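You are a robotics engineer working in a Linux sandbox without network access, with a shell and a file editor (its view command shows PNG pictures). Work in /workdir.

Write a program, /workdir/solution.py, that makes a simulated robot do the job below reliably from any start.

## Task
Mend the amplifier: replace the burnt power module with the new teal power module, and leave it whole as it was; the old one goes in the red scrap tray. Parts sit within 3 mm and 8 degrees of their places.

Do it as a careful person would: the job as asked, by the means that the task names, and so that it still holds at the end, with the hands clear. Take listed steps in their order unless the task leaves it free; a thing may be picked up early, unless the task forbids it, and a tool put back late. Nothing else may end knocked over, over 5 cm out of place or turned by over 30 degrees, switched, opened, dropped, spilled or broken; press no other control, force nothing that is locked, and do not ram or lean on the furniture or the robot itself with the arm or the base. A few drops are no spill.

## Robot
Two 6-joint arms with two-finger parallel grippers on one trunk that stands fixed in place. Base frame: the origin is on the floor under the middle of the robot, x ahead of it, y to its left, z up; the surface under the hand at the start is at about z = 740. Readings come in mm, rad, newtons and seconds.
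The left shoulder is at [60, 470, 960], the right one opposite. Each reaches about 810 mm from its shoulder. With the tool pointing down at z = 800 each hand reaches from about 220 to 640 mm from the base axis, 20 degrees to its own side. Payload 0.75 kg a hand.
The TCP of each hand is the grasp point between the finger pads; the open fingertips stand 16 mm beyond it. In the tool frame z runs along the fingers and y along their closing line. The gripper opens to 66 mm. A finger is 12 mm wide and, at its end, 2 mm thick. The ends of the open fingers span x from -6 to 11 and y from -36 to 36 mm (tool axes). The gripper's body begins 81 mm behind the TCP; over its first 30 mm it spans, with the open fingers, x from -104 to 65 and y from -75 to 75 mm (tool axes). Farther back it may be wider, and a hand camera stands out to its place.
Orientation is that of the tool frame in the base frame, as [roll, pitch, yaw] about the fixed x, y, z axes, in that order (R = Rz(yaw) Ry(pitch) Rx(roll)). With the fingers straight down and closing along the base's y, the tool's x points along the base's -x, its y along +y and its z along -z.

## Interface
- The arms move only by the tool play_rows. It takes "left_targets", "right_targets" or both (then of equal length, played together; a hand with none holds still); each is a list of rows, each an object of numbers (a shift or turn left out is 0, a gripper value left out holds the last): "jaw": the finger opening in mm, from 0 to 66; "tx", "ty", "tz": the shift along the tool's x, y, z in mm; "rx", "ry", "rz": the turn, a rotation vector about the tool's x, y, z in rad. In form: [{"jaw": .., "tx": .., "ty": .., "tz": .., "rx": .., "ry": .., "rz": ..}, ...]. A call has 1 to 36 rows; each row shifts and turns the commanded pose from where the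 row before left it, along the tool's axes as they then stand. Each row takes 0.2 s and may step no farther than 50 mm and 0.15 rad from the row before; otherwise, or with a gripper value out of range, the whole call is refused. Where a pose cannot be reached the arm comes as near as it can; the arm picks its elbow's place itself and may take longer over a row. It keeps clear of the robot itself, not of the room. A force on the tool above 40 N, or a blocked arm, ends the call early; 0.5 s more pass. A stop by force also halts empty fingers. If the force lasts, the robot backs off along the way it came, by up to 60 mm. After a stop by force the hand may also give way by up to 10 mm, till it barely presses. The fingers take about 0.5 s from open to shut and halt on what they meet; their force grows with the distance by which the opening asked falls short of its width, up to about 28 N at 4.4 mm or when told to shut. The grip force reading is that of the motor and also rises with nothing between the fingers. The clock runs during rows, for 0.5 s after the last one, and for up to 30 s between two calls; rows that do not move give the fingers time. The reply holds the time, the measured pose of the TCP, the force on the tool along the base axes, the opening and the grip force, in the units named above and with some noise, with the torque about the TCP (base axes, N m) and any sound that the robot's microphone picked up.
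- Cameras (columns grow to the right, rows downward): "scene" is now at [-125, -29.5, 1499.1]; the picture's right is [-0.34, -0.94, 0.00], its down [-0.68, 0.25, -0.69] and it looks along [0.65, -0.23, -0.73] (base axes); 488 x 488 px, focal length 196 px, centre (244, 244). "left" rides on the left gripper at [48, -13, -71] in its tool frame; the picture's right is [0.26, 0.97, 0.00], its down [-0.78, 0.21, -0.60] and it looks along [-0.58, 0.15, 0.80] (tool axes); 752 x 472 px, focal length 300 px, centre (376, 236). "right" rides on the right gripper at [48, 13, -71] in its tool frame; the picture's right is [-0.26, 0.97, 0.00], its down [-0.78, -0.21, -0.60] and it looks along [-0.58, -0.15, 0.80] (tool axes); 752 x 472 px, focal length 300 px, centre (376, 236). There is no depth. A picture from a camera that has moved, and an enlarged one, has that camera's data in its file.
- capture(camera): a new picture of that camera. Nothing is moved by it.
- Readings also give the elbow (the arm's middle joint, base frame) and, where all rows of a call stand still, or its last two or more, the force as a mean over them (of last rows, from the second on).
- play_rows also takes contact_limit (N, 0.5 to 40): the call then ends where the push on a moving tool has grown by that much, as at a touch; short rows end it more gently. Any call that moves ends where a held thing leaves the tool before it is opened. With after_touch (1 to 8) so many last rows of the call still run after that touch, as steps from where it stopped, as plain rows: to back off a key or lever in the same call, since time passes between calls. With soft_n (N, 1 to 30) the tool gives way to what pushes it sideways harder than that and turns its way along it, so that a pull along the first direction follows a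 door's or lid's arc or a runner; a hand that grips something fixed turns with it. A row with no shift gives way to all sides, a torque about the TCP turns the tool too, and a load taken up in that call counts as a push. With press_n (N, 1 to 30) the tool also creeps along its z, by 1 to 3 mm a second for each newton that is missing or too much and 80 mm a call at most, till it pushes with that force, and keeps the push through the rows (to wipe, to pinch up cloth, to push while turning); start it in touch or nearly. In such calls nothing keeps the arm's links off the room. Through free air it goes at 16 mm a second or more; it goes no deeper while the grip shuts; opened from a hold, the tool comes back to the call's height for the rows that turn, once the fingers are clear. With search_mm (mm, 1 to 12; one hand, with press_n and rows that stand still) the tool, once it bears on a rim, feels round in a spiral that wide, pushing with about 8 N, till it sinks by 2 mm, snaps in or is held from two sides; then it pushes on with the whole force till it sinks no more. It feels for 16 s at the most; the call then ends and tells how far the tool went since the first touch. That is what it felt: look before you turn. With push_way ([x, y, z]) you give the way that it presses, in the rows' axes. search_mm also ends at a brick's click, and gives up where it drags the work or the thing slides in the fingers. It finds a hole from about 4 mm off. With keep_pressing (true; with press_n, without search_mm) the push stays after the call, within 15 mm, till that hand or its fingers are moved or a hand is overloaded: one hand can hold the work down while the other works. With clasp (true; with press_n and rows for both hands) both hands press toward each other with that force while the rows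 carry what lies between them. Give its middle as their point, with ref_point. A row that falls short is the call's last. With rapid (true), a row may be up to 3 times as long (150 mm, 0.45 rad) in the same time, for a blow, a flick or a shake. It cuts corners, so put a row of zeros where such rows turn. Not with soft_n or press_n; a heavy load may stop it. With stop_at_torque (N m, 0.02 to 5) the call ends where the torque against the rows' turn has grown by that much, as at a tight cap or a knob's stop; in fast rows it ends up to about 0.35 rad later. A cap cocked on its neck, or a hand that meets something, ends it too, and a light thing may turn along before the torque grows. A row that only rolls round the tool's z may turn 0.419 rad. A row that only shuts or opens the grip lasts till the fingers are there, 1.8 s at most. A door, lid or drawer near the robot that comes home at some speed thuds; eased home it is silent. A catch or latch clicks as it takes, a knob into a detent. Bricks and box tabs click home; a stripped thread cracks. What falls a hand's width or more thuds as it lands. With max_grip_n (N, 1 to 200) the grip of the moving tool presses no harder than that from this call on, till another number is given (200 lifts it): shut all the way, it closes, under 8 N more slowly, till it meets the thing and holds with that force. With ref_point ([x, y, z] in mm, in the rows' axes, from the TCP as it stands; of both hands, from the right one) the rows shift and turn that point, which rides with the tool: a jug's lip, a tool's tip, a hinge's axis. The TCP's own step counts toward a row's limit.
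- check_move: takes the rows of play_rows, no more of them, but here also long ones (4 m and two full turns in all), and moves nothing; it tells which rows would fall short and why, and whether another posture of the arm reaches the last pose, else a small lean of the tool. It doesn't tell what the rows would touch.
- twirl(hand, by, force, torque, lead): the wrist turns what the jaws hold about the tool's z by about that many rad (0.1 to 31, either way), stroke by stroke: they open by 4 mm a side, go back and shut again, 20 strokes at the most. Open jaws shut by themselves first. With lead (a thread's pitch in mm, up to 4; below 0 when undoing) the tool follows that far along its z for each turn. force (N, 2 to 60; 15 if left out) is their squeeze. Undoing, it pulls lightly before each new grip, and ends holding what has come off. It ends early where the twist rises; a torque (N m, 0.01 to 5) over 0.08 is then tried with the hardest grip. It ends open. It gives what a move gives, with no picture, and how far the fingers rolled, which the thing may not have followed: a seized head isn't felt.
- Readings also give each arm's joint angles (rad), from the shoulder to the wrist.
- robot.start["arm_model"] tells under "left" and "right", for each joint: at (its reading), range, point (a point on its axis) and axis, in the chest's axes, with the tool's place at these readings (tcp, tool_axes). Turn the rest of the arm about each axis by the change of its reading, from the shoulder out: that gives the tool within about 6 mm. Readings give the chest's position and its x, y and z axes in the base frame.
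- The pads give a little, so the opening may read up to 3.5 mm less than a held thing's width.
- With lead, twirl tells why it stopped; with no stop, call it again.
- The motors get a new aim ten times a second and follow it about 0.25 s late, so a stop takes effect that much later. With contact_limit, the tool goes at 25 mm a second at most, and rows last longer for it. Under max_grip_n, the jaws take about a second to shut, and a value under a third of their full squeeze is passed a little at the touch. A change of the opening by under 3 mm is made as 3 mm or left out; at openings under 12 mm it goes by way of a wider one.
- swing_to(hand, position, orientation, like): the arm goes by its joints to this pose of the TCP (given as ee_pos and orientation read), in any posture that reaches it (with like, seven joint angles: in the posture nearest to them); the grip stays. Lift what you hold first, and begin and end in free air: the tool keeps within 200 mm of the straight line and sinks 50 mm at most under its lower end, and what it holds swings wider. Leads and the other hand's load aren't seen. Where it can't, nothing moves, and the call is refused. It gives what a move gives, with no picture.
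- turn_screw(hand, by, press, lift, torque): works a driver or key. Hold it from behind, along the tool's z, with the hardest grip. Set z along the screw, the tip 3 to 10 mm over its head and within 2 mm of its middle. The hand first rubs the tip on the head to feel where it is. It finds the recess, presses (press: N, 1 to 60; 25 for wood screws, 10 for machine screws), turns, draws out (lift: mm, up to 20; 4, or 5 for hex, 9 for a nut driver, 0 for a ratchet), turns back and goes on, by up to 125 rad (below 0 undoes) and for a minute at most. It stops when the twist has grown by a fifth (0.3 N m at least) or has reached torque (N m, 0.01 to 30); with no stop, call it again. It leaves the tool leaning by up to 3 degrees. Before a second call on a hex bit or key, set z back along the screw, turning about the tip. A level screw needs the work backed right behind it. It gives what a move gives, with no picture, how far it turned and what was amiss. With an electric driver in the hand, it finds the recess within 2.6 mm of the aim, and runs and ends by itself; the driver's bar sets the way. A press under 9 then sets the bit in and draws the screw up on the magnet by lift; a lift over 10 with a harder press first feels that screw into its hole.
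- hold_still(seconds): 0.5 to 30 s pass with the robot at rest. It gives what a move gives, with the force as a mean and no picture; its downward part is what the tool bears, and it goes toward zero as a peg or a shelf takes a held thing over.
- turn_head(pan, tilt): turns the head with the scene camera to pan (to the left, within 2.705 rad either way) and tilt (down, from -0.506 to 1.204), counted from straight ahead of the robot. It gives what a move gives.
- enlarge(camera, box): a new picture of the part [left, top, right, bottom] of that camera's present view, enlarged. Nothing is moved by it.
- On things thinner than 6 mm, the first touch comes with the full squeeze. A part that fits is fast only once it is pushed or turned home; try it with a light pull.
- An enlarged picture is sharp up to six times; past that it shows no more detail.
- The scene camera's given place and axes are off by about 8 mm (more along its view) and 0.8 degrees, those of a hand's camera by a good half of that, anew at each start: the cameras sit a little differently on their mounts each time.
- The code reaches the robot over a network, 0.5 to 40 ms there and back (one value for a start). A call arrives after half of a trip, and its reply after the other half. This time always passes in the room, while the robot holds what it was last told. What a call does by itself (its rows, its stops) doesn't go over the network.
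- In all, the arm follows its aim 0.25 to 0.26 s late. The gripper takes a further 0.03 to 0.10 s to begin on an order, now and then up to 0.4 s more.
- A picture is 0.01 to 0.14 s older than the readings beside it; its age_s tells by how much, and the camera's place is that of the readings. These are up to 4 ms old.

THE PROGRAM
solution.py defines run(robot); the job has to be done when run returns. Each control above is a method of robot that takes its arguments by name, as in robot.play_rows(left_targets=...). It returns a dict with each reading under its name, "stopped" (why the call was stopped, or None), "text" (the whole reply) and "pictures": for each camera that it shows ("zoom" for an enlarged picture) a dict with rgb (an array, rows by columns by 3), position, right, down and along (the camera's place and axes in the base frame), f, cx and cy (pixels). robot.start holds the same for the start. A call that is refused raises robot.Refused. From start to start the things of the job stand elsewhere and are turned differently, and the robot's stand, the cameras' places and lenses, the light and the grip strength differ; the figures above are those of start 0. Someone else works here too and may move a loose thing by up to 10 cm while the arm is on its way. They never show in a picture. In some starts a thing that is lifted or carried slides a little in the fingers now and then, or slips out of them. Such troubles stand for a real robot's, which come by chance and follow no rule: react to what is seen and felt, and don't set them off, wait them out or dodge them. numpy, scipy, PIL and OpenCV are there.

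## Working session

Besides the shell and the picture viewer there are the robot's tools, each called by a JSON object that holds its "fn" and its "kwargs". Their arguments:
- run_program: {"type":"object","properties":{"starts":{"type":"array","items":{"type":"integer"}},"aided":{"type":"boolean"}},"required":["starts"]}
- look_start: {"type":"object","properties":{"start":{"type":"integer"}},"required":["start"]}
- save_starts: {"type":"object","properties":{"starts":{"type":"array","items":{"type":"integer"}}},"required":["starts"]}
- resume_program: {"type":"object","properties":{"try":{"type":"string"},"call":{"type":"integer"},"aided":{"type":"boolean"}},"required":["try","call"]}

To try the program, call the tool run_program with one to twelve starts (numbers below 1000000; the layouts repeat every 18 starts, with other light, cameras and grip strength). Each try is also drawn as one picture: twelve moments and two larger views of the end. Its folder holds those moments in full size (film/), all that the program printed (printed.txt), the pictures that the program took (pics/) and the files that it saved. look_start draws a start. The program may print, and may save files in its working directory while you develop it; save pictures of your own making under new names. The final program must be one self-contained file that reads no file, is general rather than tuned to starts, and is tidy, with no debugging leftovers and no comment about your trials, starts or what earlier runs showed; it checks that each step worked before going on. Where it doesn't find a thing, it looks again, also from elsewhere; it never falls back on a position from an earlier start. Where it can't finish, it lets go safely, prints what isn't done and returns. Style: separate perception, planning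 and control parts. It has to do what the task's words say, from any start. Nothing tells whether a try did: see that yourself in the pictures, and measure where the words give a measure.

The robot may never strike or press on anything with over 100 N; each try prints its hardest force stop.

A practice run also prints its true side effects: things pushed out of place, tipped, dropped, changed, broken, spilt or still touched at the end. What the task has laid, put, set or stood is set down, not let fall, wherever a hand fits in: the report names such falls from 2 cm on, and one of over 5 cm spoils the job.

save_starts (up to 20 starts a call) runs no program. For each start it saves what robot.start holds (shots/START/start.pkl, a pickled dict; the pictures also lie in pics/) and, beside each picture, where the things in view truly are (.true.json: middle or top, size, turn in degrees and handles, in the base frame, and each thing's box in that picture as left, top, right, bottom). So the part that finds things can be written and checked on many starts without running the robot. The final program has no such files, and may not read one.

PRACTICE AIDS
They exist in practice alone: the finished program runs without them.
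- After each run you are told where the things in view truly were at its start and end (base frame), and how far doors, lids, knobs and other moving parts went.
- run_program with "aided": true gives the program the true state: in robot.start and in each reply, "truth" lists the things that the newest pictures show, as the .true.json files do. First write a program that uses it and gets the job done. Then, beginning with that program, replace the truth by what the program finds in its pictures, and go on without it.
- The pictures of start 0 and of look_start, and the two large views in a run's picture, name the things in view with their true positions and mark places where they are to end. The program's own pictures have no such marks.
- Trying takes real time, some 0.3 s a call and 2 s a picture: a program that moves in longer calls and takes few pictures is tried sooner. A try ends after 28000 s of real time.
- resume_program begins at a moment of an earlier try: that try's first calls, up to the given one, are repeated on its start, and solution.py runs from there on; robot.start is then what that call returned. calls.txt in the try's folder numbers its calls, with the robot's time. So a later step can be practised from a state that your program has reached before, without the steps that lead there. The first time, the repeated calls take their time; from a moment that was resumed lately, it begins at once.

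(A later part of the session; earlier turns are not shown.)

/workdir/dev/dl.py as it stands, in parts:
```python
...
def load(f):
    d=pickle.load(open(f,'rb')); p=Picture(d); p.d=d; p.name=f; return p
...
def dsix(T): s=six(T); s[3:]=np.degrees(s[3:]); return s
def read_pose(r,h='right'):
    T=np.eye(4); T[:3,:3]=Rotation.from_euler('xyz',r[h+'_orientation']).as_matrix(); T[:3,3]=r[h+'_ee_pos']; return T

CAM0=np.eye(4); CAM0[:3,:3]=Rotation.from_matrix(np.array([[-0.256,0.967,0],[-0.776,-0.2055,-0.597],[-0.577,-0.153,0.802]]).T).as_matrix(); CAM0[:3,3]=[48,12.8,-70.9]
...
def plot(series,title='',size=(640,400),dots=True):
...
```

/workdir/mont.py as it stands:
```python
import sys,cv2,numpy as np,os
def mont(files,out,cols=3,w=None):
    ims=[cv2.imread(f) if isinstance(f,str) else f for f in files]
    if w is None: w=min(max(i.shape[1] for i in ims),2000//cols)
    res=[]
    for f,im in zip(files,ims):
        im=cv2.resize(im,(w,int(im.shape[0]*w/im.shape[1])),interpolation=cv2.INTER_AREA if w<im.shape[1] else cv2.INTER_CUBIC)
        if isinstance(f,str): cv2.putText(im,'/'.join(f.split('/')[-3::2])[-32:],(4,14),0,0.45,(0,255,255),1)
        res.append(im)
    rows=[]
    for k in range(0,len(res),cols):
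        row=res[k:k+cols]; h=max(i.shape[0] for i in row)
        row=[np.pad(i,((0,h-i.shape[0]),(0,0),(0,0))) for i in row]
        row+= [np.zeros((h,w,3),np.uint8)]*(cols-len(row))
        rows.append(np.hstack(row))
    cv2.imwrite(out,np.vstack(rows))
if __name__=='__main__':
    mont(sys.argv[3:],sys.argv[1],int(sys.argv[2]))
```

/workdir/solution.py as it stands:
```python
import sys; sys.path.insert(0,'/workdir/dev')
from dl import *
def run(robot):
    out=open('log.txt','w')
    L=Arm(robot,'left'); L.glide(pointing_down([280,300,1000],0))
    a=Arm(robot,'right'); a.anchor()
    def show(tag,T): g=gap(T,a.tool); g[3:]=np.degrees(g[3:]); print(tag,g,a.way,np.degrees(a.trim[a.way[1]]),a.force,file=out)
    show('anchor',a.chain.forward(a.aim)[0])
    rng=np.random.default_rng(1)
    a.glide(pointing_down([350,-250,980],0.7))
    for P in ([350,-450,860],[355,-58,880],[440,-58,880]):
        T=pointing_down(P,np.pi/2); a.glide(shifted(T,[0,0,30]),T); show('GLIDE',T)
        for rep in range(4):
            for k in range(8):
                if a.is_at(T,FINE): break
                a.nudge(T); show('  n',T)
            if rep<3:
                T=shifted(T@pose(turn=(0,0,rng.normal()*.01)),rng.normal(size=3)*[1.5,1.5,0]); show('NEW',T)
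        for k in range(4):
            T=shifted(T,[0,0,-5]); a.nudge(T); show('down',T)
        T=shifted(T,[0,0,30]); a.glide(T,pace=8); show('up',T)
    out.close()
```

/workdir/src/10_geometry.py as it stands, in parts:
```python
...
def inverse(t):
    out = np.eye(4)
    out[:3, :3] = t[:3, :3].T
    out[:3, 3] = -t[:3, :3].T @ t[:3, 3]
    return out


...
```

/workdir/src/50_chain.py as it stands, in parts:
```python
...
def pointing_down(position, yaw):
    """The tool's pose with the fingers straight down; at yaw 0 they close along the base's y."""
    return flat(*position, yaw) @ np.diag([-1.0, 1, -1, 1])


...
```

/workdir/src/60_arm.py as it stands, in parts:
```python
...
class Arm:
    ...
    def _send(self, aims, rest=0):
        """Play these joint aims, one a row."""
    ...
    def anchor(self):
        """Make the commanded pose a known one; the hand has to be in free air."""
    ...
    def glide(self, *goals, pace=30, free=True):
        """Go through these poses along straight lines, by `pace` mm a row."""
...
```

```bash
cd /workdir; cat runs/010_start4/log.txt runs/010_start16/log.txt | sed 's/  */ /g'
```

```text
anchor [0.1 0.2 0. 0.06 0. 0.06] [1. 1. 1. 1. 1. 1.] [0. 0. 0. 0. 0. 0.] [-0.1 0.7 3. ]
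GLIDE [ 0.4 -0.8 0.2 -0. -0.21 0.07] [-1. 1. 1. 1. -1. -1.] [-0.22 -0.68 -0.28 -0.08 0.07 -0.4 ] [1.3 2.2 5.1]
 n [ 0.6 0.5 0.3 -0. -0.26 0.07] [-1. 1. 1. 1. -1. -1.] [-0.12 -0.68 -0.31 -0.11 -0.08 -0.35] [-0.4 1.1 4.8]
 n [ 0.3 0.3 0.5 0. -0.21 -0.05] [ 1. 1. 1. 1. -1. 1.] [-0.05 -0.73 -0.32 -0.12 -0.13 -0.22] [1.9 0.1 4.3]
NEW [ 1.53 0.8 0.5 -0. -0.21 -0.24] [ 1. 1. 1. 1. -1. 1.] [-0.05 -0.73 -0.32 -0.12 -0.13 -0.22] [1.9 0.1 4.3]
 n [ 0.13 0.4 -0.1 0.11 -0.09 -0.24] [ 1. 1. -1. 1. -1. 1.] [-0.05 -0.74 -0.27 0.02 -0.26 -0.07] [-8.5 -0.9 -0.8]
 n [ 0.03 0.3 -0.1 0.11 -0.09 -0.24] [ 1. 1. 1. 1. -1. 1.] [-0.07 -0.76 -0.21 0.16 -0.38 0.06] [-2.2 0.5 4.3]
NEW [ 0.7 -0.51 -0.1 0.11 -0.09 -0.76] [ 1. 1. 1. 1. -1. 1.] [-0.07 -0.76 -0.21 0.16 -0.38 0.06] [-2.2 0.5 4.3]
 n [-1. -0.61 -0.2 -0.11 0.32 -0.25] [-1. 1. -1. 1. -1. 1.] [-0.11 -0.71 -0.22 0.04 -0.09 0.34] [-3.6 1.4 3.2]
 n [ 0. -0.01 0.2 -0.11 0.02 0.1 ] [-1. 1. -1. -1. 1. 1.] [-0.04 -0.73 -0.26 -0.11 -0.01 0.42] [-5.6 -0.1 1. ]
NEW [ 0.44 0.03 0.2 -0.11 0.03 -0.11] [-1. 1. -1. -1. 1. 1.] [-0.04 -0.73 -0.26 -0.11 -0.01 0.42] [-5.6 -0.1 1. ]
 n [ 0.34 0.03 0.2 -0.11 0.03 -0.11] [ 1. 1. -1. -1. 1. 1.] [ 0.04 -0.68 -0.37 -0.26 0.09 0.71] [-4.4 0.1 1. ]
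down [-0.16 0.73 -1. 0.28 -0.21 0.35] [ 1. 1. 1. -1. -1. 1.] [ 0.01 -0.69 -0.1 0.1 -0.4 0.08] [ 0. -1.5 5.3]
down [-0.36 0.13 -0.9 0.01 0.32 0.4 ] [-1. 1. 1. 1. -1. -1.] [ 0.02 -0.45 -0.19 0.13 -0.23 -0.33] [0.2 1.5 5.4]
down [-0.56 0.33 -0. 0. 0.21 0.12] [-1. 1. 1. 1. -1. -1.] [ 0.08 -0.43 -0.22 0.16 -0.01 -0.4 ] [ 0.3 -0.2 5.2]
down [ 0.04 -0.67 0.6 0.11 -0.38 -0.34] [ 1. 1. 1. 1. -1. -1.] [-0.11 -0.74 0.04 0.28 -0.35 -0.33] [ 0.2 -0.9 4.4]
up [ 4.14 0.33 6. -0.13 -1.06 -0.46] [-1. -1. -1. 1. 1. -1.] [ 0.03 -0.76 -0.52 0.03 -0.11 0.43] [ 0.6 -0.8 -8.2]
GLIDE [-1.4 -0.8 -3.6 -0.51 0.38 0.41] [ 1. 1. 1. -1. -1. 1.] [ 0.1 -0.35 -0.48 0.04 0.11 0.08] [0.7 0.8 5.1]
 n [0.3 0.3 1.4 0.23 0.09 0.18] [ 1. 1. 1. -1. 1. -1.] [ 0.01 -0.45 -0.58 0.26 0.18 -0.26] [-1.4 -2.2 2.6]
NEW [ 0.06 -0.42 1.4 0.23 0.09 0.61] [ 1. 1. 1. -1. 1. -1.] [ 0.01 -0.45 -0.58 0.26 0.18 -0.26] [-1.4 -2.2 2.6]
 n [ 1.06 0.38 1.3 0.41 -0.72 -0.19] [-1. 1. -1. 1. 1. -1.] [ 0.08 -0.64 -0.47 -0.1 -0.19 0.11] [ -9.6 -13.1 0.4]
 n [-0.04 -1.22 -2. -0. 0.09 -0.14] [ 1. -1. 1. -1. -1. 1.] [-0.03 -0.8 0. -0.02 -0.56 0.11] [11.1 13.6 -1.8]
 n [ 0.56 -0.72 0.2 -0.4 0.09 0.03] [-1. -1. 1. 1. -1. 1.] [-0.06 -0.6 -0.39 -0.19 0.01 0.1 ] [ 9.8 15.5 -0.5]
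 n [-0.04 -0.42 -0.1 -0.4 0.2 0.03] [-1. -1. -1. -1. 1. 1.] [-0.06 -0.55 -0.49 -0.27 0.26 0.09] [ 3.1 5.4 -5.2]
 n [ 0.06 1.78 -0.6 0.28 0.21 -0.08] [-1. -1. -1. -1. 1. 1.] [-0.08 -0.54 -0.45 0.09 -0.22 0.05] [ 0.8 0. -6.2]
 n [ 0.06 -1.42 -0.9 -0.63 0.2 -0.08] [-1. -1. 1. 1. -1. -1.] [-0.1 -0.52 -0.36 -0.13 -0.03 0.18] [ 9.2 13.9 -1.1]
 n [-0.74 0.98 0.3 -0.29 0.38 0.26] [-1. -1. 1. -1. 1. 1.] [-0.02 -0.43 -0.65 0.02 0.27 -0.05] [ 9.7 14.1 -2.7]
 n [-0.14 0.98 -1.2 -0.12 0.21 0.03] [ 1. -1. -1. 1. 1. -1.] [ 0.02 -0.43 -0.49 0.12 -0.15 -0.08] [-1.2 -1.7 -5.8]
NEW [-0.58 -0.2 -1.2 -0.12 0.21 0.01] [ 1. -1. -1. 1. 1. -1.] [ 0.02 -0.43 -0.49 0.12 -0.15 -0.08] [-1.2 -1.7 -5.8]
 n [-0.28 -1.2 -1.5 -0.29 0.32 -0.1 ] [ 1. -1. 1. 1. -1. -1.] [-0.07 -0.39 -0.28 0.22 -0.13 -0.09] [ 7.5 10.6 -1.3]
 n [ 0.42 -0.4 1.1 -0.4 0.2 -0.1 ] [-1. -1. 1. 1. -1. -1.] [-0.11 -0.33 -0.64 0.14 0.41 -0. ] [ 8.9 13.8 -1.2]
 n [ 0.42 0.4 -1.1 -0. 0.03 0.12] [-1. -1. -1. -1. 1. 1.] [-0.13 -0.35 -0.43 0.17 -0.05 -0.16] [-2.6 -2. -5.8]
 n [ 0.32 0.1 -1.5 -0.11 0.03 0.18] [-1. -1. 1. 1. -1. -1.] [-0.13 -0.32 -0.23 0.13 -0.42 -0.33] [ 4.5 6.6 -1.4]
 n [-1.08 -0.4 -0. -0.52 0.37 -0.22] [-1. -1. 1. -1. -1. -1.] [-0.06 -0.29 -0.32 0.13 -0.01 -0.04] [ 9.3 12.3 -1.5]
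 n [-0.58 0.6 -0. -0.35 0.26 -0.22] [ 1. -1. -1. -1. 1. 1.] [ 0.03 -0.22 -0.51 0.13 0.22 0.27] [ 3.4 5.7 -3.1]
 n [ 0.32 1.2 -0.4 -0.11 0.09 0.3 ] [ 1. -1. -1. -1. 1. 1.] [ 0.08 -0.19 -0.56 0.14 -0.05 0.02] [-2.3 -4.6 -5.4]
 n [-0.88 -0.6 -0.5 -0.52 0.43 0.18] [ 1. -1. -1. -1. -1. -1.] [ 0.1 -0.25 -0.43 0.19 0.1 -0.16] [ 3.4 5.7 -1.4]
NEW [-1.3 1.35 -0.5 -0.52 0.43 0.18] [ 1. -1. -1. -1. -1. -1.] [ 0.1 -0.25 -0.43 0.19 0.1 -0.16] [ 3.4 5.7 -1.4]
 n [ 2.4 0.25 0.1 0.12 -0.09 -0.4 ] [ 1. 1. -1. 1. 1. -1.] [-0.1 -0.43 -0.82 0.19 0.13 0.03] [ -7.6 -12.3 0.5]
 n [ 0.2 -0.35 0.4 -0.17 -0.32 0. ] [-1. 1. -1. 1. 1. 1.] [-0. -0.53 -0.73 -0.19 0.09 0.24] [ -9.4 -11.6 0.4]
 n [-1. 0.75 0.2 0.29 0.09 0.12] [ 1. 1. -1. -1. 1. 1.] [ 0.04 -0.57 -0.68 0.06 0.02 0.09] [-3.6 -7.2 1. ]
 n [-0.1 -0.15 0.4 0.12 -0.09 0.12] [ 1. 1. -1. 1. 1. -1.] [ 0.04 -0.6 -0.68 0.05 0.07 -0.02] [-4.4 -6.9 0.7]
down [-0.5 -1.65 -1.9 -0.23 0.09 -0.11] [ 1. 1. 1. 1. -1. -1.] [ 0.01 -0.64 -0.23 -0.01 -0.1 0.07] [ 1.7 -0.3 3.8]
down [ 0.3 0.75 -0. -0.06 0.09 0.06] [-1. 1. 1. -1. -1. 1.] [ 0.01 -0.43 -0.61 0.03 0.17 -0. ] [-0.6 -1.1 3.6]
down [ 0.1 0.05 0.3 -0.11 0.09 0.29] [-1. 1. 1. 1. -1. -1.] [ 0. -0.33 -0.84 0.04 0.45 -0.31] [-0.1 -0.1 3.5]
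down [-0.3 -0.66 -0.8 -0.12 0.15 -0.11] [-1. 1. 1. 1. -1. -1.] [-0.04 -0.29 -0.75 0.1 0.5 -0.26] [1.8 2.2 4.5]
up [ 0.7 1.65 4.7 0.46 -0.55 -0.11] [-1. -1. -1. 1. 1. -1.] [ 0.08 -0.68 -0.93 -0.08 0.42 0.02] [-0.3 1.3 -7.1]
GLIDE [ 0.1 -0.1 -0.4 0.29 -0.21 -0.22] [-1. 1. 1. -1. -1. -1.] [ 0.05 -0.65 -0.17 -0.04 -0.33 0.2 ] [1.8 2.9 4.2]
NEW [-2.73 -0.36 -0.4 0.29 -0.2 1.34] [-1. 1. 1. -1. -1. -1.] [ 0.05 -0.65 -0.17 -0.04 -0.33 0.2 ] [1.8 2.9 4.2]
 n [-1.03 -0.26 1.2 -0.12 0.09 0.25] [ 1. -1. 1. 1. -1. -1.] [ 0.11 -0.87 -0.05 -0.06 -0.12 0.02] [16.7 17. -0.3]
 n [-0.13 0.24 0.4 -0. 0.09 0.08] [ 1. -1. 1. 1. 1. -1.] [ 0.11 -0.79 -0.27 0.01 0.09 -0.06] [15.8 16.8 -1.6]
NEW [ 0.19 3.41 0.4 -0. 0.09 -0.05] [ 1. -1. 1. 1. 1. -1.] [ 0.11 -0.79 -0.27 0.01 0.09 -0.06] [15.8 16.8 -1.6]
 n [ 1.59 1.01 1.2 0.24 -0.43 -0.16] [ 1. 1. -1. 1. 1. 1.] [ 0.12 -0.66 -0.49 -0.15 -0.15 0.12] [-14.6 -15.5 -0.9]
 n [-0.81 -0.48 -0.5 0.11 0.09 -0.16] [ 1. 1. -1. -1. -1. 1.] [ 0.1 -0.94 0.13 0. -0.51 0.24] [-13.5 -15.6 -1.2]
 n [ 0.89 0.31 1.7 0.29 -0.2 0.13] [1. 1. 1. 1. 1. 1.] [ 0.03 -0.84 -0.37 0.05 -0.21 0.05] [4.6 3.4 4.1]
 n [ 0.69 -0.09 0.7 0.23 -0.2 0.13] [-1. 1. -1. 1. 1. -1.] [-0.03 -0.89 -0.4 0.06 -0.28 -0.14] [-13.7 -13.6 -2.3]
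 n [-0.81 -0.59 0.8 -0.17 -0.1 -0.28] [-1. 1. -1. 1. 1. -1.] [ 0.06 -0.92 -0.48 -0.13 0.1 0.25] [3.6 4.9 2.6]
 n [ 0.29 0.61 0.9 0.24 -0.31 0.13] [ 1. 1. -1. -1. 1. 1.] [ 0.1 -0.91 -0.67 -0.2 0.13 0.18] [-10.4 -14. -2. ]
 n [ 0.29 0.31 0.8 0.29 -0.08 0.07] [ 1. 1. -1. -1. 1. -1.] [ 0.06 -0.84 -0.93 -0.07 0.27 0.05] [-8.8 -9.3 -1. ]
NEW [ 3.36 1.28 0.8 0.29 -0.08 0.28] [ 1. 1. -1. -1. 1. -1.] [ 0.06 -0.84 -0.93 -0.07 0.27 0.05] [-8.8 -9.3 -1. ]
 n [ 0.96 -1.12 -4.1 -0.24 0.43 -0.17] [-1. 1. -1. 1. 1. -1.] [-0.15 -0.26 -1.23 0.08 0.46 -0. ] [-14. -14.6 -1.4]
 n [-1.54 0.58 0.7 0.12 -0.09 -0.17] [-1. 1. -1. 1. 1. -1.] [ 0. -0.65 -0.63 0.1 0.11 0.32] [-15.3 -15.6 -1.4]
 n [-0.34 0.08 0.7 -0.1 -0.38 0.17] [ 1. 1. -1. 1. 1. 1.] [ 0.16 -0.55 -0.95 -0.26 0.46 0.34] [-5.2 -5.7 0.2]
down [-0.04 0.59 2.2 0.29 -0.08 0.05] [ 1. 1. 1. -1. -1. 1.] [ 0.16 -0.7 -1.08 -0.12 0.57 0.26] [2.5 1.9 2.6]
down [-0.34 -0.21 -2.6 0.23 -0.03 0.05] [ 1. 1. 1. 1. -1. -1.] [ 0.12 -0.87 -0.26 0.01 -0.22 0.16] [-2.1 -2.9 3. ]
down [-0.74 -0.82 -2.6 -0.12 0.32 0.06] [-1. 1. 1. 1. -1. -1.] [ 0.07 -0.76 0.04 0.17 -0.29 0.03] [2.4 1. 4.3]
down [ 0.66 0.38 1.9 -0. 0.09 0.05] [-1. 1. 1. 1. -1. -1.] [ 0.02 -0.6 -0.64 0.23 0.29 -0.08] [2.7 3.3 3.6]
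up [ 1.96 0.58 -0.1 -0.11 -0.21 0.05] [-1. -1. -1. 1. 1. -1.] [-0.01 -0.29 -1.58 0. 0.66 -0.14] [-0.6 1. -7.1]
anchor [ 0.3 -0.3 0.8 0. -0.11 -0. ] [1. 1. 1. 1. 1. 1.] [0. 0. 0. 0. 0. 0.] [ 0.3 -0.6 3.4]
GLIDE [ 0.2 0.9 2.3 0.12 -0.49 -0.27] [-1. 1. 1. 1. -1. -1.] [ 0.18 -0.57 0.06 0.06 -0.35 0.09] [0.6 0.5 4.8]
 n [ 0.7 0.1 1. -0.23 -0.21 0.07] [ 1. -1. 1. 1. -1. 1.] [ 0.36 -0.6 -0.01 -0.27 -0.32 0.41] [ 8.9 -0.1 -4.6]
 n [ 0.8 -0.5 0.3 -0. -0.03 0.13] [ 1. -1. -1. -1. -1. 1.] [ 0.25 -0.55 -0.17 -0.27 -0.26 0.18] [ 2.3 0.3 -5.1]
 n [ 0.5 -0.1 0.1 0.11 0.03 -0.1 ] [-1. -1. -1. -1. -1. -1.] [ 0.14 -0.53 -0.26 -0.11 -0.23 0.07] [ 3.4 0.4 -6.7]
 n [ 0.4 -0.7 -0.1 -0.11 0.02 -0.1 ] [-1. -1. -1. 1. -1. -1.] [ 0.08 -0.52 -0.3 -0.26 -0.26 0.21] [ 0. 0.4 -4. ]
 n [-1.6 0.2 -0.4 0.11 0.61 -0.1 ] [-1. -1. -1. -1. -1. 1.] [ 0.03 -0.47 -0.31 -0.05 0.21 0.12] [ 3.2 0.8 -4.2]
 n [ 0.4 0. -0.2 -0.11 -0.03 -0.1 ] [-1. -1. -1. 1. 1. -1.] [ 0.11 -0.53 -0.28 -0.21 0.06 0.4 ] [ 4.7 2.1 -6.3]
 n [ 0.3 0.4 -0.4 -0. -0.03 0.41] [ 1. -1. -1. -1. -1. 1.] [ 0.18 -0.52 -0.24 -0.21 -0.11 0.07] [ 3. -1. -4.2]
 n [-0.8 0.5 -0.6 0.12 0.43 0.24] [ 1. -1. 1. -1. -1. -1.] [ 0.19 -0.4 -0.29 -0.01 0.15 -0.29] [ 2.3 -0.6 -4.5]
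NEW [ 0.43 1. -0.6 0.12 0.43 0.04] [ 1. -1. 1. -1. -1. -1.] [ 0.19 -0.4 -0.29 -0.01 0.15 -0.29] [ 2.3 -0.6 -4.5]
 n [ 2.23 -0.6 2. 0.23 -0.26 -0.41] [ 1. 1. -1. 1. 1. -1.] [-0.1 -0.66 -0.68 0.27 0.36 -0.36] [-8.3 -1.7 0.7]
 n [-0.37 -0.9 0.2 -0.17 -0.32 -0.3 ] [-1. 1. -1. 1. 1. -1.] [-0.14 -0.84 -0.44 0.01 0.09 0.07] [-8.3 -0.2 0. ]
 n [-0.37 0.6 0.3 -0.23 -0.32 -0.02] [-1. 1. 1. -1. -1. 1.] [ 0.15 -0.83 -0.35 -0.32 -0.01 0.59] [-2.6 0.5 4.1]
 n [-0.67 1.3 0.5 0.28 -0.21 0.5 ] [ 1. 1. 1. -1. -1. 1.] [ 0.23 -0.86 -0.28 0.04 0.01 -0.07] [-1.3 -1.4 4. ]
 n [-0.37 -0.5 0.7 -0.12 -0.26 -0.19] [ 1. 1. 1. 1. 1. -1.] [ 0.22 -0.87 -0.25 -0.14 0.06 0.23] [ 0.5 -0.1 3.4]
 n [-0.17 -0.5 0.9 -0.12 -0.26 -0.19] [ 1. 1. 1. -1. 1. 1.] [ 0.22 -0.87 -0.29 -0.31 0.18 0.53] [-0.5 -0.3 3.1]
 n [-0.17 0.3 0.9 0.4 -0.32 0.39] [ 1. 1. -1. -1. 1. 1.] [ 0.02 -0.91 -0.26 0.18 0.18 -0.38] [-0.9 -1. 1.5]
 n [ 0.13 -0.9 1.2 0.11 -0.32 -0.19] [-1. 1. -1. 1. 1. -1.] [-0.21 -0.91 -0.35 0.3 0.32 -0.51] [0.3 1.2 2.8]
NEW [ 0.8 -1.71 1.2 0.11 -0.32 -0.7 ] [-1. 1. -1. 1. 1. -1.] [-0.21 -0.91 -0.35 0.3 0.32 -0.51] [0.3 1.2 2.8]
 n [ 0.4 -0.01 1.4 -0.18 -0.43 -0.13] [-1. 1. -1. 1. 1. 1.] [-0.08 -1.03 -0.39 0.03 0.33 -0.07] [-4.2 0.2 0.8]
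 n [ 0.4 0.09 1.2 -0.23 -0.37 -0.02] [ 1. -1. 1. -1. -1. 1.] [ 0.11 -0.71 -0.3 -0.31 0.19 0.37] [ 3.8 -1.5 -4.7]
 n [ 0.3 0.39 -0.3 -0. -0.09 -0.02] [ 1. -1. 1. -1. -1. 1.] [ 0.18 -0.67 -0.28 -0.32 0.03 0.46] [ 8.5 0. -4.7]
 n [-0.2 0.49 -0.1 0.06 0.09 -0.02] [ 1. -1. 1. -1. -1. 1.] [ 0.24 -0.68 -0.27 -0.24 0.07 0.48] [ 8.8 0. -2.5]
 n [ 0.2 -0.61 -0.2 0.17 0.09 0.1 ] [ 1. -1. 1. 1. 1. 1.] [-0.01 -0.62 -0.32 0. 0.1 -0.02] [ 5.7 -0.6 -4.2]
 n [ 0.4 -0.71 -0.2 -0.12 -0.03 0.1 ] [-1. -1. 1. 1. 1. -1.] [-0.07 -0.64 -0.3 -0.15 -0.03 -0.08] [ 8.3 1.3 -4. ]
 n [-0.3 -0.01 -0.1 0. 0.32 -0.13] [-1. -1. 1. -1. -1. -1.] [-0.09 -0.57 -0.42 -0.12 0.25 0.02] [ 6.4 1.2 -2.6]
NEW [ 0.14 0.03 -0.1 0. 0.32 -0.34] [-1. -1. 1. -1. -1. -1.] [-0.09 -0.57 -0.42 -0.12 0.25 0.02] [ 6.4 1.2 -2.6]
 n [ 1.34 0.43 0. 0.23 -0.1 0.06] [-1. -1. -1. 1. 1. 1.] [-0.17 -0.63 -0.48 0.17 0.02 -0.32] [-0.7 -0.5 -6.9]
 n [ 0.24 -0.07 -0.3 0. 0.21 0.06] [-1. -1. -1. 1. -1. -1.] [-0.2 -0.6 -0.55 0.2 0.09 -0.43] [ 2.9 1.5 -4.7]
down [-2.16 -0.47 -1.9 -0.22 0.61 0.06] [-1. 1. 1. 1. -1. -1.] [-0.14 -0.77 -0.41 -0.04 0.31 -0.27] [-0.1 0.2 5.1]
down [-0.76 -0.17 -0.3 -0.12 -0.09 -0.4 ] [ 1. 1. 1. -1. -1. 1.] [-0.08 -0.9 -0.16 -0.21 0.11 0.3 ] [1.3 0.4 4.9]
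down [ 0.34 0.53 -0.2 0.29 0.09 0.23] [ 1. 1. 1. -1. -1. 1.] [-0.18 -0.79 -0.27 0.21 0.17 -0.33] [1.1 0.3 3.3]
down [ 0.54 0.03 -0. -0.11 -0.02 -0.23] [-1. 1. 1. 1. -1. -1.] [-0.11 -0.73 -0.36 0.04 0.18 0.11] [-0.1 1.1 4.8]
up [ 1.54 0.73 1.5 0.1 -0.61 0.29] [-1. -1. -1. -1. 1. 1.] [-0.02 -0.9 -0.36 0.11 -0.14 -0.15] [ 0.6 -1.1 -8.5]
GLIDE [-0.5 -1.1 -1.5 -0.23 0.09 0.13] [ 1. 1. 1. -1. -1. 1.] [-0.03 -0.7 -0.11 0.05 -0.18 -0.26] [1.2 2.5 3.4]
 n [-0.1 -0.8 1.2 -0.29 0.09 -0.1 ] [ 1. 1. 1. -1. -1. -1.] [-0.03 -0.72 -0.31 -0.05 0.33 -0.14] [1. 2.4 3.5]
 n [ 0.2 1.6 1.2 0.4 -0.03 -0.1 ] [ 1. 1. -1. -1. 1. 1.] [-0.03 -0.74 -0.52 0.17 0.24 -0.09] [-7.2 -9.7 -0.7]
 n [ 0.1 -0.6 0.5 -0.11 -0.02 -0.1 ] [ 1. 1. -1. 1. -1. 1.] [-0.04 -0.76 -0.57 0.08 0.44 0.02] [-0.7 -0.7 2.4]
 n [ 0.8 0. 0.4 0.11 -0.21 -0.1 ] [ 1. 1. -1. -1. 1. 1.] [-0.08 -0.78 -0.6 -0.02 0.36 0.12] [-5.5 -8.2 0.3]
 n [-0.8 0.7 -0.1 0.11 -0.21 0.13] [-1. 1. -1. -1. -1. 1.] [ 0.08 -0.83 -0.49 -0.13 0.18 0.19] [-4.9 -6.5 1.3]
 n [-0.3 0.4 -0.1 0.11 -0.21 0.13] [ 1. 1. 1. -1. -1. 1.] [ 0.18 -0.82 -0.46 -0.23 0.09 0.19] [-4.6 -7.5 1.5]
 n [-0.1 0.1 -0. 0.11 -0.21 0.13] [ 1. 1. 1. -1. -1. 1.] [ 0.23 -0.85 -0.38 -0.34 -0.03 0.15] [-3.5 -5.7 1.7]
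NEW [-0.34 -0.62 -0. 0.12 -0.21 0.55] [ 1. 1. 1. -1. -1. 1.] [ 0.23 -0.85 -0.38 -0.34 -0.03 0.15] [-3.5 -5.7 1.7]
 n [ 1.26 0.48 1.2 0.8 -0.2 -0.2 ] [ 1. 1. 1. -1. 1. -1.] [ 0.03 -0.95 -0.38 -0.02 -0.33 0.04] [ -8.3 -12.3 -1.5]
 n [-0.34 -2.12 -1.4 -0.12 0.32 -0.2 ] [-1. -1. 1. 1. -1. -1.] [-0.16 -0.99 0.08 0.18 -0.4 -0. ] [ 7.1 11.3 -3.1]
 n [-0.94 -1.32 -0.3 -0.17 0.32 -0.08] [-1. -1. 1. 1. -1. -1.] [-0.22 -1.07 0.28 0.34 -0.2 -0.03] [ 9.5 14.9 -2.3]
 n [ 0.86 0.68 -0.1 -0.29 -0.21 0.26] [-1. -1. 1. 1. 1. -1.] [-0.12 -0.77 -0.23 -0.01 0.13 -0.09] [ 9.8 13.8 -1.6]
 n [ 0.06 0.38 -1.1 -0.4 0.09 -0.08] [ 1. -1. -1. -1. -1. -1.] [-0.04 -0.67 -0.26 -0.18 0.05 0.13] [ 1.7 2.9 -4.2]
 n [-0.44 0.08 -2.1 -0.29 0.2 -0.08] [ 1. 1. -1. -1. 1. 1.] [ 0.01 -0.61 -0.45 -0.19 0.25 0.26] [-7.1 -9.4 -0.3]
 n [-0.74 1.28 0.5 0.29 0.09 0.32] [ 1. 1. -1. -1. 1. 1.] [ 0.07 -0.65 -0.48 0.07 0.14 -0.08] [ -6.5 -10.1 0.2]
 n [ 0.46 -1.12 -0.1 -0. 0.03 0.03] [ 1. 1. -1. 1. -1. -1.] [-0.06 -0.72 -0.33 0.1 0.13 -0.24] [ -8.5 -11.9 -1.1]
NEW [ 0.02 -2.3 -0.1 -0. 0.03 0.01] [ 1. 1. -1. 1. -1. -1.] [-0.06 -0.72 -0.33 0.1 0.13 -0.24] [ -8.5 -11.9 -1.1]
 n [ 0.82 -1.4 0.4 0.29 -0.49 -0.22] [-1. 1. 1. 1. 1. -1.] [-0.13 -0.89 -0.02 -0.14 -0.07 -0.03] [0.6 1.8 3. ]
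 n [-0.78 0.9 0.5 0.23 -0.09 -0.1 ] [-1. -1. 1. -1. -1. 1.] [-0.03 -0.82 0.14 -0.08 -0.32 0.16] [ 8.7 12.1 -1.7]
 n [-0.78 0.9 0.3 0.17 -0.15 0.24] [ 1. -1. 1. 1. -1. 1.] [ 0.11 -0.94 0.29 -0.1 -0.59 0.07] [ 7.5 9.6 -2.2]
 n [-0.58 -0.4 1.1 -0.4 0.32 0.07] [ 1. -1. 1. 1. -1. -1.] [ 0.13 -0.79 -0.2 -0.07 0.27 0.01] [ 9.8 13.4 -0.3]
 n [ 1.42 0.6 -0.2 0.11 0.03 0.01] [ 1. -1. -1. 1. 1. -1.] [ 0. -0.72 -0.32 0.03 0.05 -0.16] [ 0.7 -1.1 -5.1]
 n [ 0.02 -1.2 -1. -0.4 0.32 -0.1 ] [-1. -1. -1. 1. -1. -1.] [-0.09 -0.71 -0.18 0.05 0.13 -0.16] [ 6.2 10.6 -1.3]
 n [ 0.42 0.4 -0.6 -0.29 -0.03 -0.1 ] [-1. -1. 1. 1. 1. -1.] [-0.02 -0.64 -0.24 -0.15 0.04 0.07] [ 4.8 8.7 -2.9]
 n [-0.58 1.2 -0.7 -0.06 0.43 -0.22] [ 1. -1. 1. -1. -1. 1.] [-0.02 -0.56 -0.31 0.19 -0.06 0.2 ] [ 6.5 7.6 -2.5]
NEW [-1. 3.15 -0.7 -0.06 0.43 -0.22] [ 1. -1. 1. -1. -1. 1.] [-0.02 -0.56 -0.31 0.19 -0.06 0.2 ] [ 6.5 7.6 -2.5]
 n [ 0.3 -0.45 -0. -0.29 -0.02 0.29] [ 1. 1. -1. 1. 1. 1.] [ 0. -0.78 -0.51 -0.01 0.25 -0.02] [ -8. -12.7 -1.5]
 n [ 0.4 -0.65 -0.3 -0.17 0.03 0.06] [ 1. 1. -1. -1. 1. -1.] [-0.05 -0.71 -0.58 -0.08 0.4 -0.11] [ -8.6 -11.5 -0.4]
 n [ 0.3 -0.75 -0.3 -0.23 -0.02 0.01] [-1. 1. -1. -1. 1. -1.] [-0.07 -0.66 -0.61 -0.25 0.55 -0.08] [-6.7 -8.5 0. ]
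 n [-0.2 0.55 -0.1 0.4 -0.09 -0.11] [-1. 1. -1. -1. 1. -1.] [-0.08 -0.85 -0.24 -0.08 0.01 -0.03] [-7.5 -9.7 -0.1]
 n [ 0. 1.15 2.8 0.29 -0.09 0.01] [-1. 1. 1. 1. -1. 1.] [-0.04 -0.86 -0.76 0.02 0.49 -0.03] [2.8 4.3 2.7]
 n [-0.1 0.15 0.5 0.29 -0.09 0.23] [ 1. 1. -1. 1. 1. 1.] [-0.06 -0.88 -0.77 0.12 0.49 -0.32] [ -6.9 -11.5 -1.8]
down [-1.4 -1.65 -4.2 -0.17 0.2 0.01] [ 1. 1. 1. 1. -1. -1.] [-0.06 -0.86 0.03 0.19 -0.08 -0.35] [0.8 2.7 4.8]
down [ 0.3 0.55 -0. -0.17 0.32 -0.11] [ 1. 1. 1. 1. -1. -1.] [-0.12 -0.53 -0.55 0.36 0.51 -0.35] [1. 1.6 3.6]
down [ 1.2 0.05 1.5 0.12 -0.43 -0.11] [-1. 1. -1. 1. -1. -1.] [-0.12 -0.74 -0.48 0.05 0.3 -0.13] [ -7.8 -11. 0. ]
down [-0.1 0.15 -1.9 0.12 -0.26 0.01] [-1. 1. 1. -1. -1. 1.] [-0.04 -0.77 -0.06 -0.1 -0.35 -0.01] [-1.4 -2.5 2.8]
up [-0.8 1.35 4.3 0.17 -0.15 0.01] [-1. -1. -1. -1. 1. 1.] [ 0.13 -0.86 -0.4 -0.12 0.06 0.16] [ 0.4 1.1 -6.2]
GLIDE [ 1.1 -1. -3.2 -0.17 0.21 -0.22] [-1. 1. 1. -1. -1. -1.] [-0.03 -0.36 -0.53 -0.08 0.06 0.21] [0.5 2.4 4.7]
 n [ 0.4 -0.2 2.6 0.11 -0.09 0.01] [-1. 1. -1. 1. -1. 1.] [-0.08 -0.58 -0.62 -0.07 0.22 0.15] [-13.7 -14.7 -0.7]
 n [ 0.2 0.1 2.3 0.23 -0.09 0.01] [-1. 1. -1. 1. 1. -1.] [-0.12 -0.64 -0.95 0.02 0.57 0.08] [-11.5 -12.1 -1.3]
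 n [-0.3 -0.3 -1.9 0. -0.21 0.01] [-1. 1. -1. 1. 1. -1.] [-0.07 -0.58 -0.68 -0.14 0.35 0.15] [-13.8 -14. -2.1]
 n [-0.5 -0.3 -0.9 0. -0.21 0.01] [ 1. 1. 1. -1. -1. 1.] [ 0. -0.66 -0.35 -0.29 0.14 0.22] [2.7 2.7 3.8]
 n [-0.1 1.1 2.7 0.63 -0.38 0.01] [ 1. 1. 1. -1. -1. 1.] [ 0.04 -1.01 -0.19 -0.14 -0.12 0.22] [-11.9 -14.7 -0.5]
 n [ 0.1 0.4 0.7 0.17 0.21 -0.1 ] [ 1. -1. 1. 1. -1. 1.] [-0.04 -0.77 -0.5 0.13 0.11 0.21] [ 7.9 8.2 -3.5]
 n [ 0.7 -0.4 -1.6 -0.29 0.09 0.13] [-1. -1. -1. 1. 1. 1.] [-0.08 -0.46 -0.77 0.01 0.26 0.07] [ 5.2 6.1 -4.7]
 n [-0.4 0.5 -1.2 -0.46 0.21 0.07] [-1. -1. 1. -1. -1. -1.] [ 0.05 -0.29 -0.89 -0.16 0.31 0.14] [14.8 16.6 -0.4]
NEW [-3.23 0.24 -1.2 -0.46 0.2 1.62] [-1. -1. 1. -1. -1. -1.] [ 0.05 -0.29 -0.89 -0.16 0.31 0.14] [14.8 16.6 -0.4]
 n [-2.43 0.04 -0.4 -0.01 0.38 0.53] [ 1. -1. 1. -1. 1. -1.] [ 0.13 -0.48 -0.44 0.12 0.33 -0.34] [14.5 15.2 -1.3]
 n [ 2.07 0.04 0.7 0.12 -0.2 -0.15] [ 1. -1. 1. 1. 1. -1.] [ 0. -0.33 -0.87 0.06 0.38 -0.31] [15.4 16.1 0. ]
 n [-0.13 -1.56 -3.1 -0.29 0.2 -0.33] [-1. -1. -1. -1. -1. 1.] [-0.08 -0.37 -0.19 0. -0.05 -0.06] [-2.2 -2. -4.9]
 n [ 1.27 0.44 2.9 -0. 0.09 -0.15] [-1. -1. 1. -1. -1. 1.] [-0.17 -0.2 -1.1 0.07 0.64 -0. ] [14.5 16.3 -0.9]
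 n [-0.03 0.44 -2.6 -0.12 0.2 -0.04] [-1. -1. -1. 1. 1. 1.] [-0.16 -0.07 -0.86 0.14 0.23 0.03] [-2.4 -1.4 -6.1]
 n [-0.53 -0.26 -2.6 -0.3 0.37 0.08] [-1. -1. 1. 1. -1. 1.] [-0.16 -0.07 -0.38 0.21 -0.16 -0.06] [10.4 12.1 -0.7]
 n [-0.73 -0.16 0.1 -0.41 0.42 0.02] [-1. -1. 1. 1. -1. -1.] [-0.13 -0.07 -0.43 0.25 0.09 -0.05] [13.5 13.8 0.5]
 n [ 0.17 0.14 -0.3 -0.23 0.2 0.08] [ 1. -1. -1. 1. 1. -1.] [-0.13 -0.1 -0.34 0.23 -0.05 -0.12] [ 0. -1.3 -4.4]
NEW [ 0.49 3.32 -0.3 -0.23 0.2 -0.05] [ 1. -1. -1. 1. 1. -1.] [-0.13 -0.1 -0.34 0.23 -0.05 -0.12] [ 0. -1.3 -4.4]
 n [-0.71 0.61 -2.3 -0.52 0.08 -0.05] [ 1. 1. -1. 1. 1. 1.] [ 0.07 -0.5 -0.86 -0.06 0.39 0.16] [-12.9 -15.6 -1.9]
 n [ 0.39 0.52 0.3 0.12 -0.09 -0.05] [ 1. 1. -1. -1. 1. 1.] [ 0.07 -0.48 -0.96 -0.05 0.32 0.21] [-13.3 -14.4 -1.6]
 n [-0.21 -0.19 0.1 0. -0.03 -0.05] [ 1. 1. -1. -1. -1. 1.] [ 0.09 -0.59 -0.77 -0.07 0.22 0.27] [ -9.6 -10.6 -0.3]
NEW [ 2.86 0.78 0.1 0. -0.03 0.17] [ 1. 1. -1. -1. -1. 1.] [ 0.09 -0.59 -0.77 -0.07 0.22 0.27] [ -9.6 -10.6 -0.3]
 n [ 0.76 -1.32 0. -0.23 0.2 0.23] [-1. 1. -1. -1. 1. -1.] [-0.06 -0.41 -1.11 -0.08 0.68 -0.1 ] [-14. -15.4 -0.8]
 n [ 0.36 0.38 -0.5 0.12 -0.09 -0.17] [-1. 1. -1. -1. 1. -1.] [-0.06 -0.39 -1.05 -0.07 0.46 0.07] [-14.2 -14.2 -2. ]
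 n [ 0.26 0.48 1.8 0.3 -0.31 -0.06] [-1. 1. 1. -1. -1. 1.] [-0.04 -0.76 -0.7 -0.1 0.05 0.16] [-13.4 -14.6 -1.2]
 n [-0.04 0.28 1.5 0.3 -0.31 0.17] [-1. 1. -1. -1. 1. 1.] [-0.01 -0.86 -0.78 -0.13 0.12 0.03] [-10.8 -10.9 -0.7]
down [-0.44 -0.12 1.2 0.06 -0.09 -0.06] [ 1. 1. 1. -1. -1. -1.] [ 0.03 -0.85 -1.02 -0.16 0.5 0.12] [4.9 5.3 3.5]
down [-1.44 0.18 -3.4 0.17 0.21 -0.17] [ 1. 1. 1. -1. -1. 1.] [ 0.05 -0.87 -0.32 0.11 -0.08 0.29] [-0.9 -0.9 2.7]
down [ 1.26 0.89 3.5 0.17 -0.09 0.34] [ 1. 1. 1. 1. -1. 1.] [ 0. -0.81 -1.11 0.17 0.47 -0.1 ] [5.3 5.5 2.6]
down [ 0.46 -1.11 -3.5 -0.18 0.2 -0.06] [-1. 1. -1. 1. -1. -1.] [-0.12 -0.52 -0.98 0.19 0.32 -0.17] [-11.8 -13.9 0.4]
up [ 0.06 0.08 4.2 0.12 -0.32 0.06] [-1. -1. -1. 1. 1. -1.] [-0.06 -0.53 -0.97 0.04 0.44 -0.16] [ 5.8 6. -5.1]
```

```bash
cd /workdir; python3 - <<'E'
import sys; sys.path.insert(0,'dev')
from dl import *
for f in sorted(glob.glob('runs/006_start4/p*_right.pkl'))[:6]:
    p=load(f); print(dsix(inverse(CAM0)@inverse(read_pose(p.d['read']))@p.pose))
E
cat > dev/e2.py <<'E'
import sys; sys.path.insert(0,'/workdir/dev')
from dl import *
from xl import rows_to
def run(robot):
    L=Arm(robot,'left'); L.glide(pointing_down([280,300,1000],0))
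    a=Arm(robot,'right'); a.anchor(); ch=a.chain
    a.glide(pointing_down([350,-250,980],0.7),pointing_down([405,-58,900],np.pi/2)); q0=a.aim.copy(); log=[]
    d=np.radians([.6,1,1,1,1,1])
    for mode in range(4):
        a._send([q0-3*d],2); a._send([q0],2)
        for s in np.arange(0.1,3.05,.1):
            q=q0+s*d
            if mode==0: aims=[q]
            if mode==1: aims=[q+[0,0,0,0,0,-.014],q]
            if mode==2: aims=[q-.7*d,q]
            if mode==3: aims=[q+[0,0,0,0,0,-.06],q]
            a._send(aims,1); log.append((mode,q,a.angles))
    pickle.dump(log,open('log.pkl','wb'))
E
cp dev/e2.py solution.py
```

```text
[-0.54 -0.79 -0.65  0.01 -0.02  0.04]
[-0.29 -0.81 -0.6   0.06 -0.05 -0.01]
[ 0.21 -0.46 -0.45  0.02  0.04  0.01]
[ 0.34 -0.81 -0.41  0.04  0.04  0.04]
[ 0.76 -0.62 -0.23 -0.02 -0.02  0.03]
[ 0.67 -0.1  -0.17  0.05  0.04  0.09]
```

{"fn": "run_program", "kwargs": {"starts": [4], "aided": true}}

```text
start 4: the program ran to its end; ended at 149 s after 131 calls; force stops 0; side effects: none; picture: runs/011_start4/film.png
truly, at the start (base frame, mm): teal power module middle [288.0, -157.0, 750.0], turned 135.0 degrees; amplifier lid middle [405.0, -30.0, 810.0], turned -90.0 degrees; red scrap tray top [475.0, -300.0, 744.0], turned -90.0 degrees; amplifier middle [399.0, -30.0, 770.0], turned -90.0 degrees; module carrier middle [335.0, -245.0, 746.0], turned -90.0 degrees; red scrap tray middle [475.0, -300.0, 753.0], turned -90.0 degrees; leaflet middle [685.0, -87.0, 873.0], turned -94.0 degrees
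truly, at the end (base frame, mm): teal power module middle [288.0, -157.0, 750.0], turned 135.0 degrees; amplifier lid middle [405.0, -30.0, 810.0], turned -90.0 degrees; red scrap tray top [475.0, -300.0, 744.0], turned -90.0 degrees; amplifier middle [399.0, -30.0, 770.0], turned -90.0 degrees; module carrier middle [335.0, -245.0, 746.0], turned -90.0 degrees; red scrap tray middle [475.0, -300.0, 753.0], turned -90.0 degrees; leaflet middle [685.0, -87.0, 873.0], turned -94.0 degrees
```

```bash
cd /workdir; cat > dev/a2.py <<'E'
from dl import *
log=pickle.load(open('runs/011_start4/log.pkl','rb'))
M=np.array([l[0] for l in log]); A=np.degrees([l[1] for l in log]); Q=np.degrees([l[2] for l in log])
for m in range(4): print(m,(A-Q)[M==m].mean(0),(A-Q)[M==m].std(0))
mont([plot([(A[M==m,j],(A-Q)[M==m,j]) for m in range(4)],str(j),(620,330)) for j in range(6)],'tmp/m.png',3)
E
PYTHONPATH=$PYTHONPATH:dev python3 dev/a2.py
```

```text
0 [ 0.08 -0.41 -0.34  0.2   0.23  0.11] [0.06 0.17 0.23 0.08 0.21 0.13]
1 [ 0.06 -0.69 -0.17  0.09  0.18  0.27] [0.06 0.15 0.18 0.09 0.15 0.15]
2 [ 0.07 -0.71 -0.26  0.14  0.43  0.19] [0.08 0.16 0.3  0.1  0.24 0.15]
3 [ 0.04 -0.87 -0.13 -0.03  0.26  0.2 ] [0.06 0.09 0.15 0.08 0.16 0.18]
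```

View /workdir/tmp/m.png

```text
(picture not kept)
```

```bash
cd /workdir; ls src dev runs | head -60; cat src/60_arm.py | sed -n 1,20p
```

```text
dev:
__pycache__
a1.py
a2.py
dl.py
e1.py
e2.py
e3.py
e4.py
fing.py
ortho.py
t1.py
t2.py
t3.py
t4.py
t5.py
xl.py

runs:
002_start0
003_start0
004_start16
005_start16
006_start0
006_start12
006_start16
006_start3
006_start4
006_start9
007_start0
007_start16
008_start4
009_start4
010_start16
010_start4
011_start4

src:
00_head.py
10_geometry.py
20_edges.py
30_shapes.py
50_chain.py
60_arm.py
# ---------------------------------------------------------------------------
# Control: one arm
# ---------------------------------------------------------------------------

SHOULDER = 1
SLACK = np.radians([0.08, 0, 0.15, 0.08, 0.1, 0.1])          # how far a moving joint trails its aim
SHOULDER_LAG = {1: np.radians([0.75, 0.25]), -1: np.radians([-0.9, -2.2])}   # likewise, near and far
NEAR_AND_FAR = (290, 560)
STIFFNESS = np.array([100, 130, 200, 40, 40, 15]) * 1e3      # N mm / rad
FINE = spread((0.35, 0.35, 1.5), (0.5, 0.5, 0.25))           # how near a hand has to get to its goal
FAIR = spread((1.5, 1.5, 3), 1.0)


class Trouble(Exception):
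    """A step did not work."""


class Arm:
    """Moves a hand along straight lines. The joints are soft and stick, so each is aimed beyond
    its goal by the lag that it has shown when moving that way."""
```

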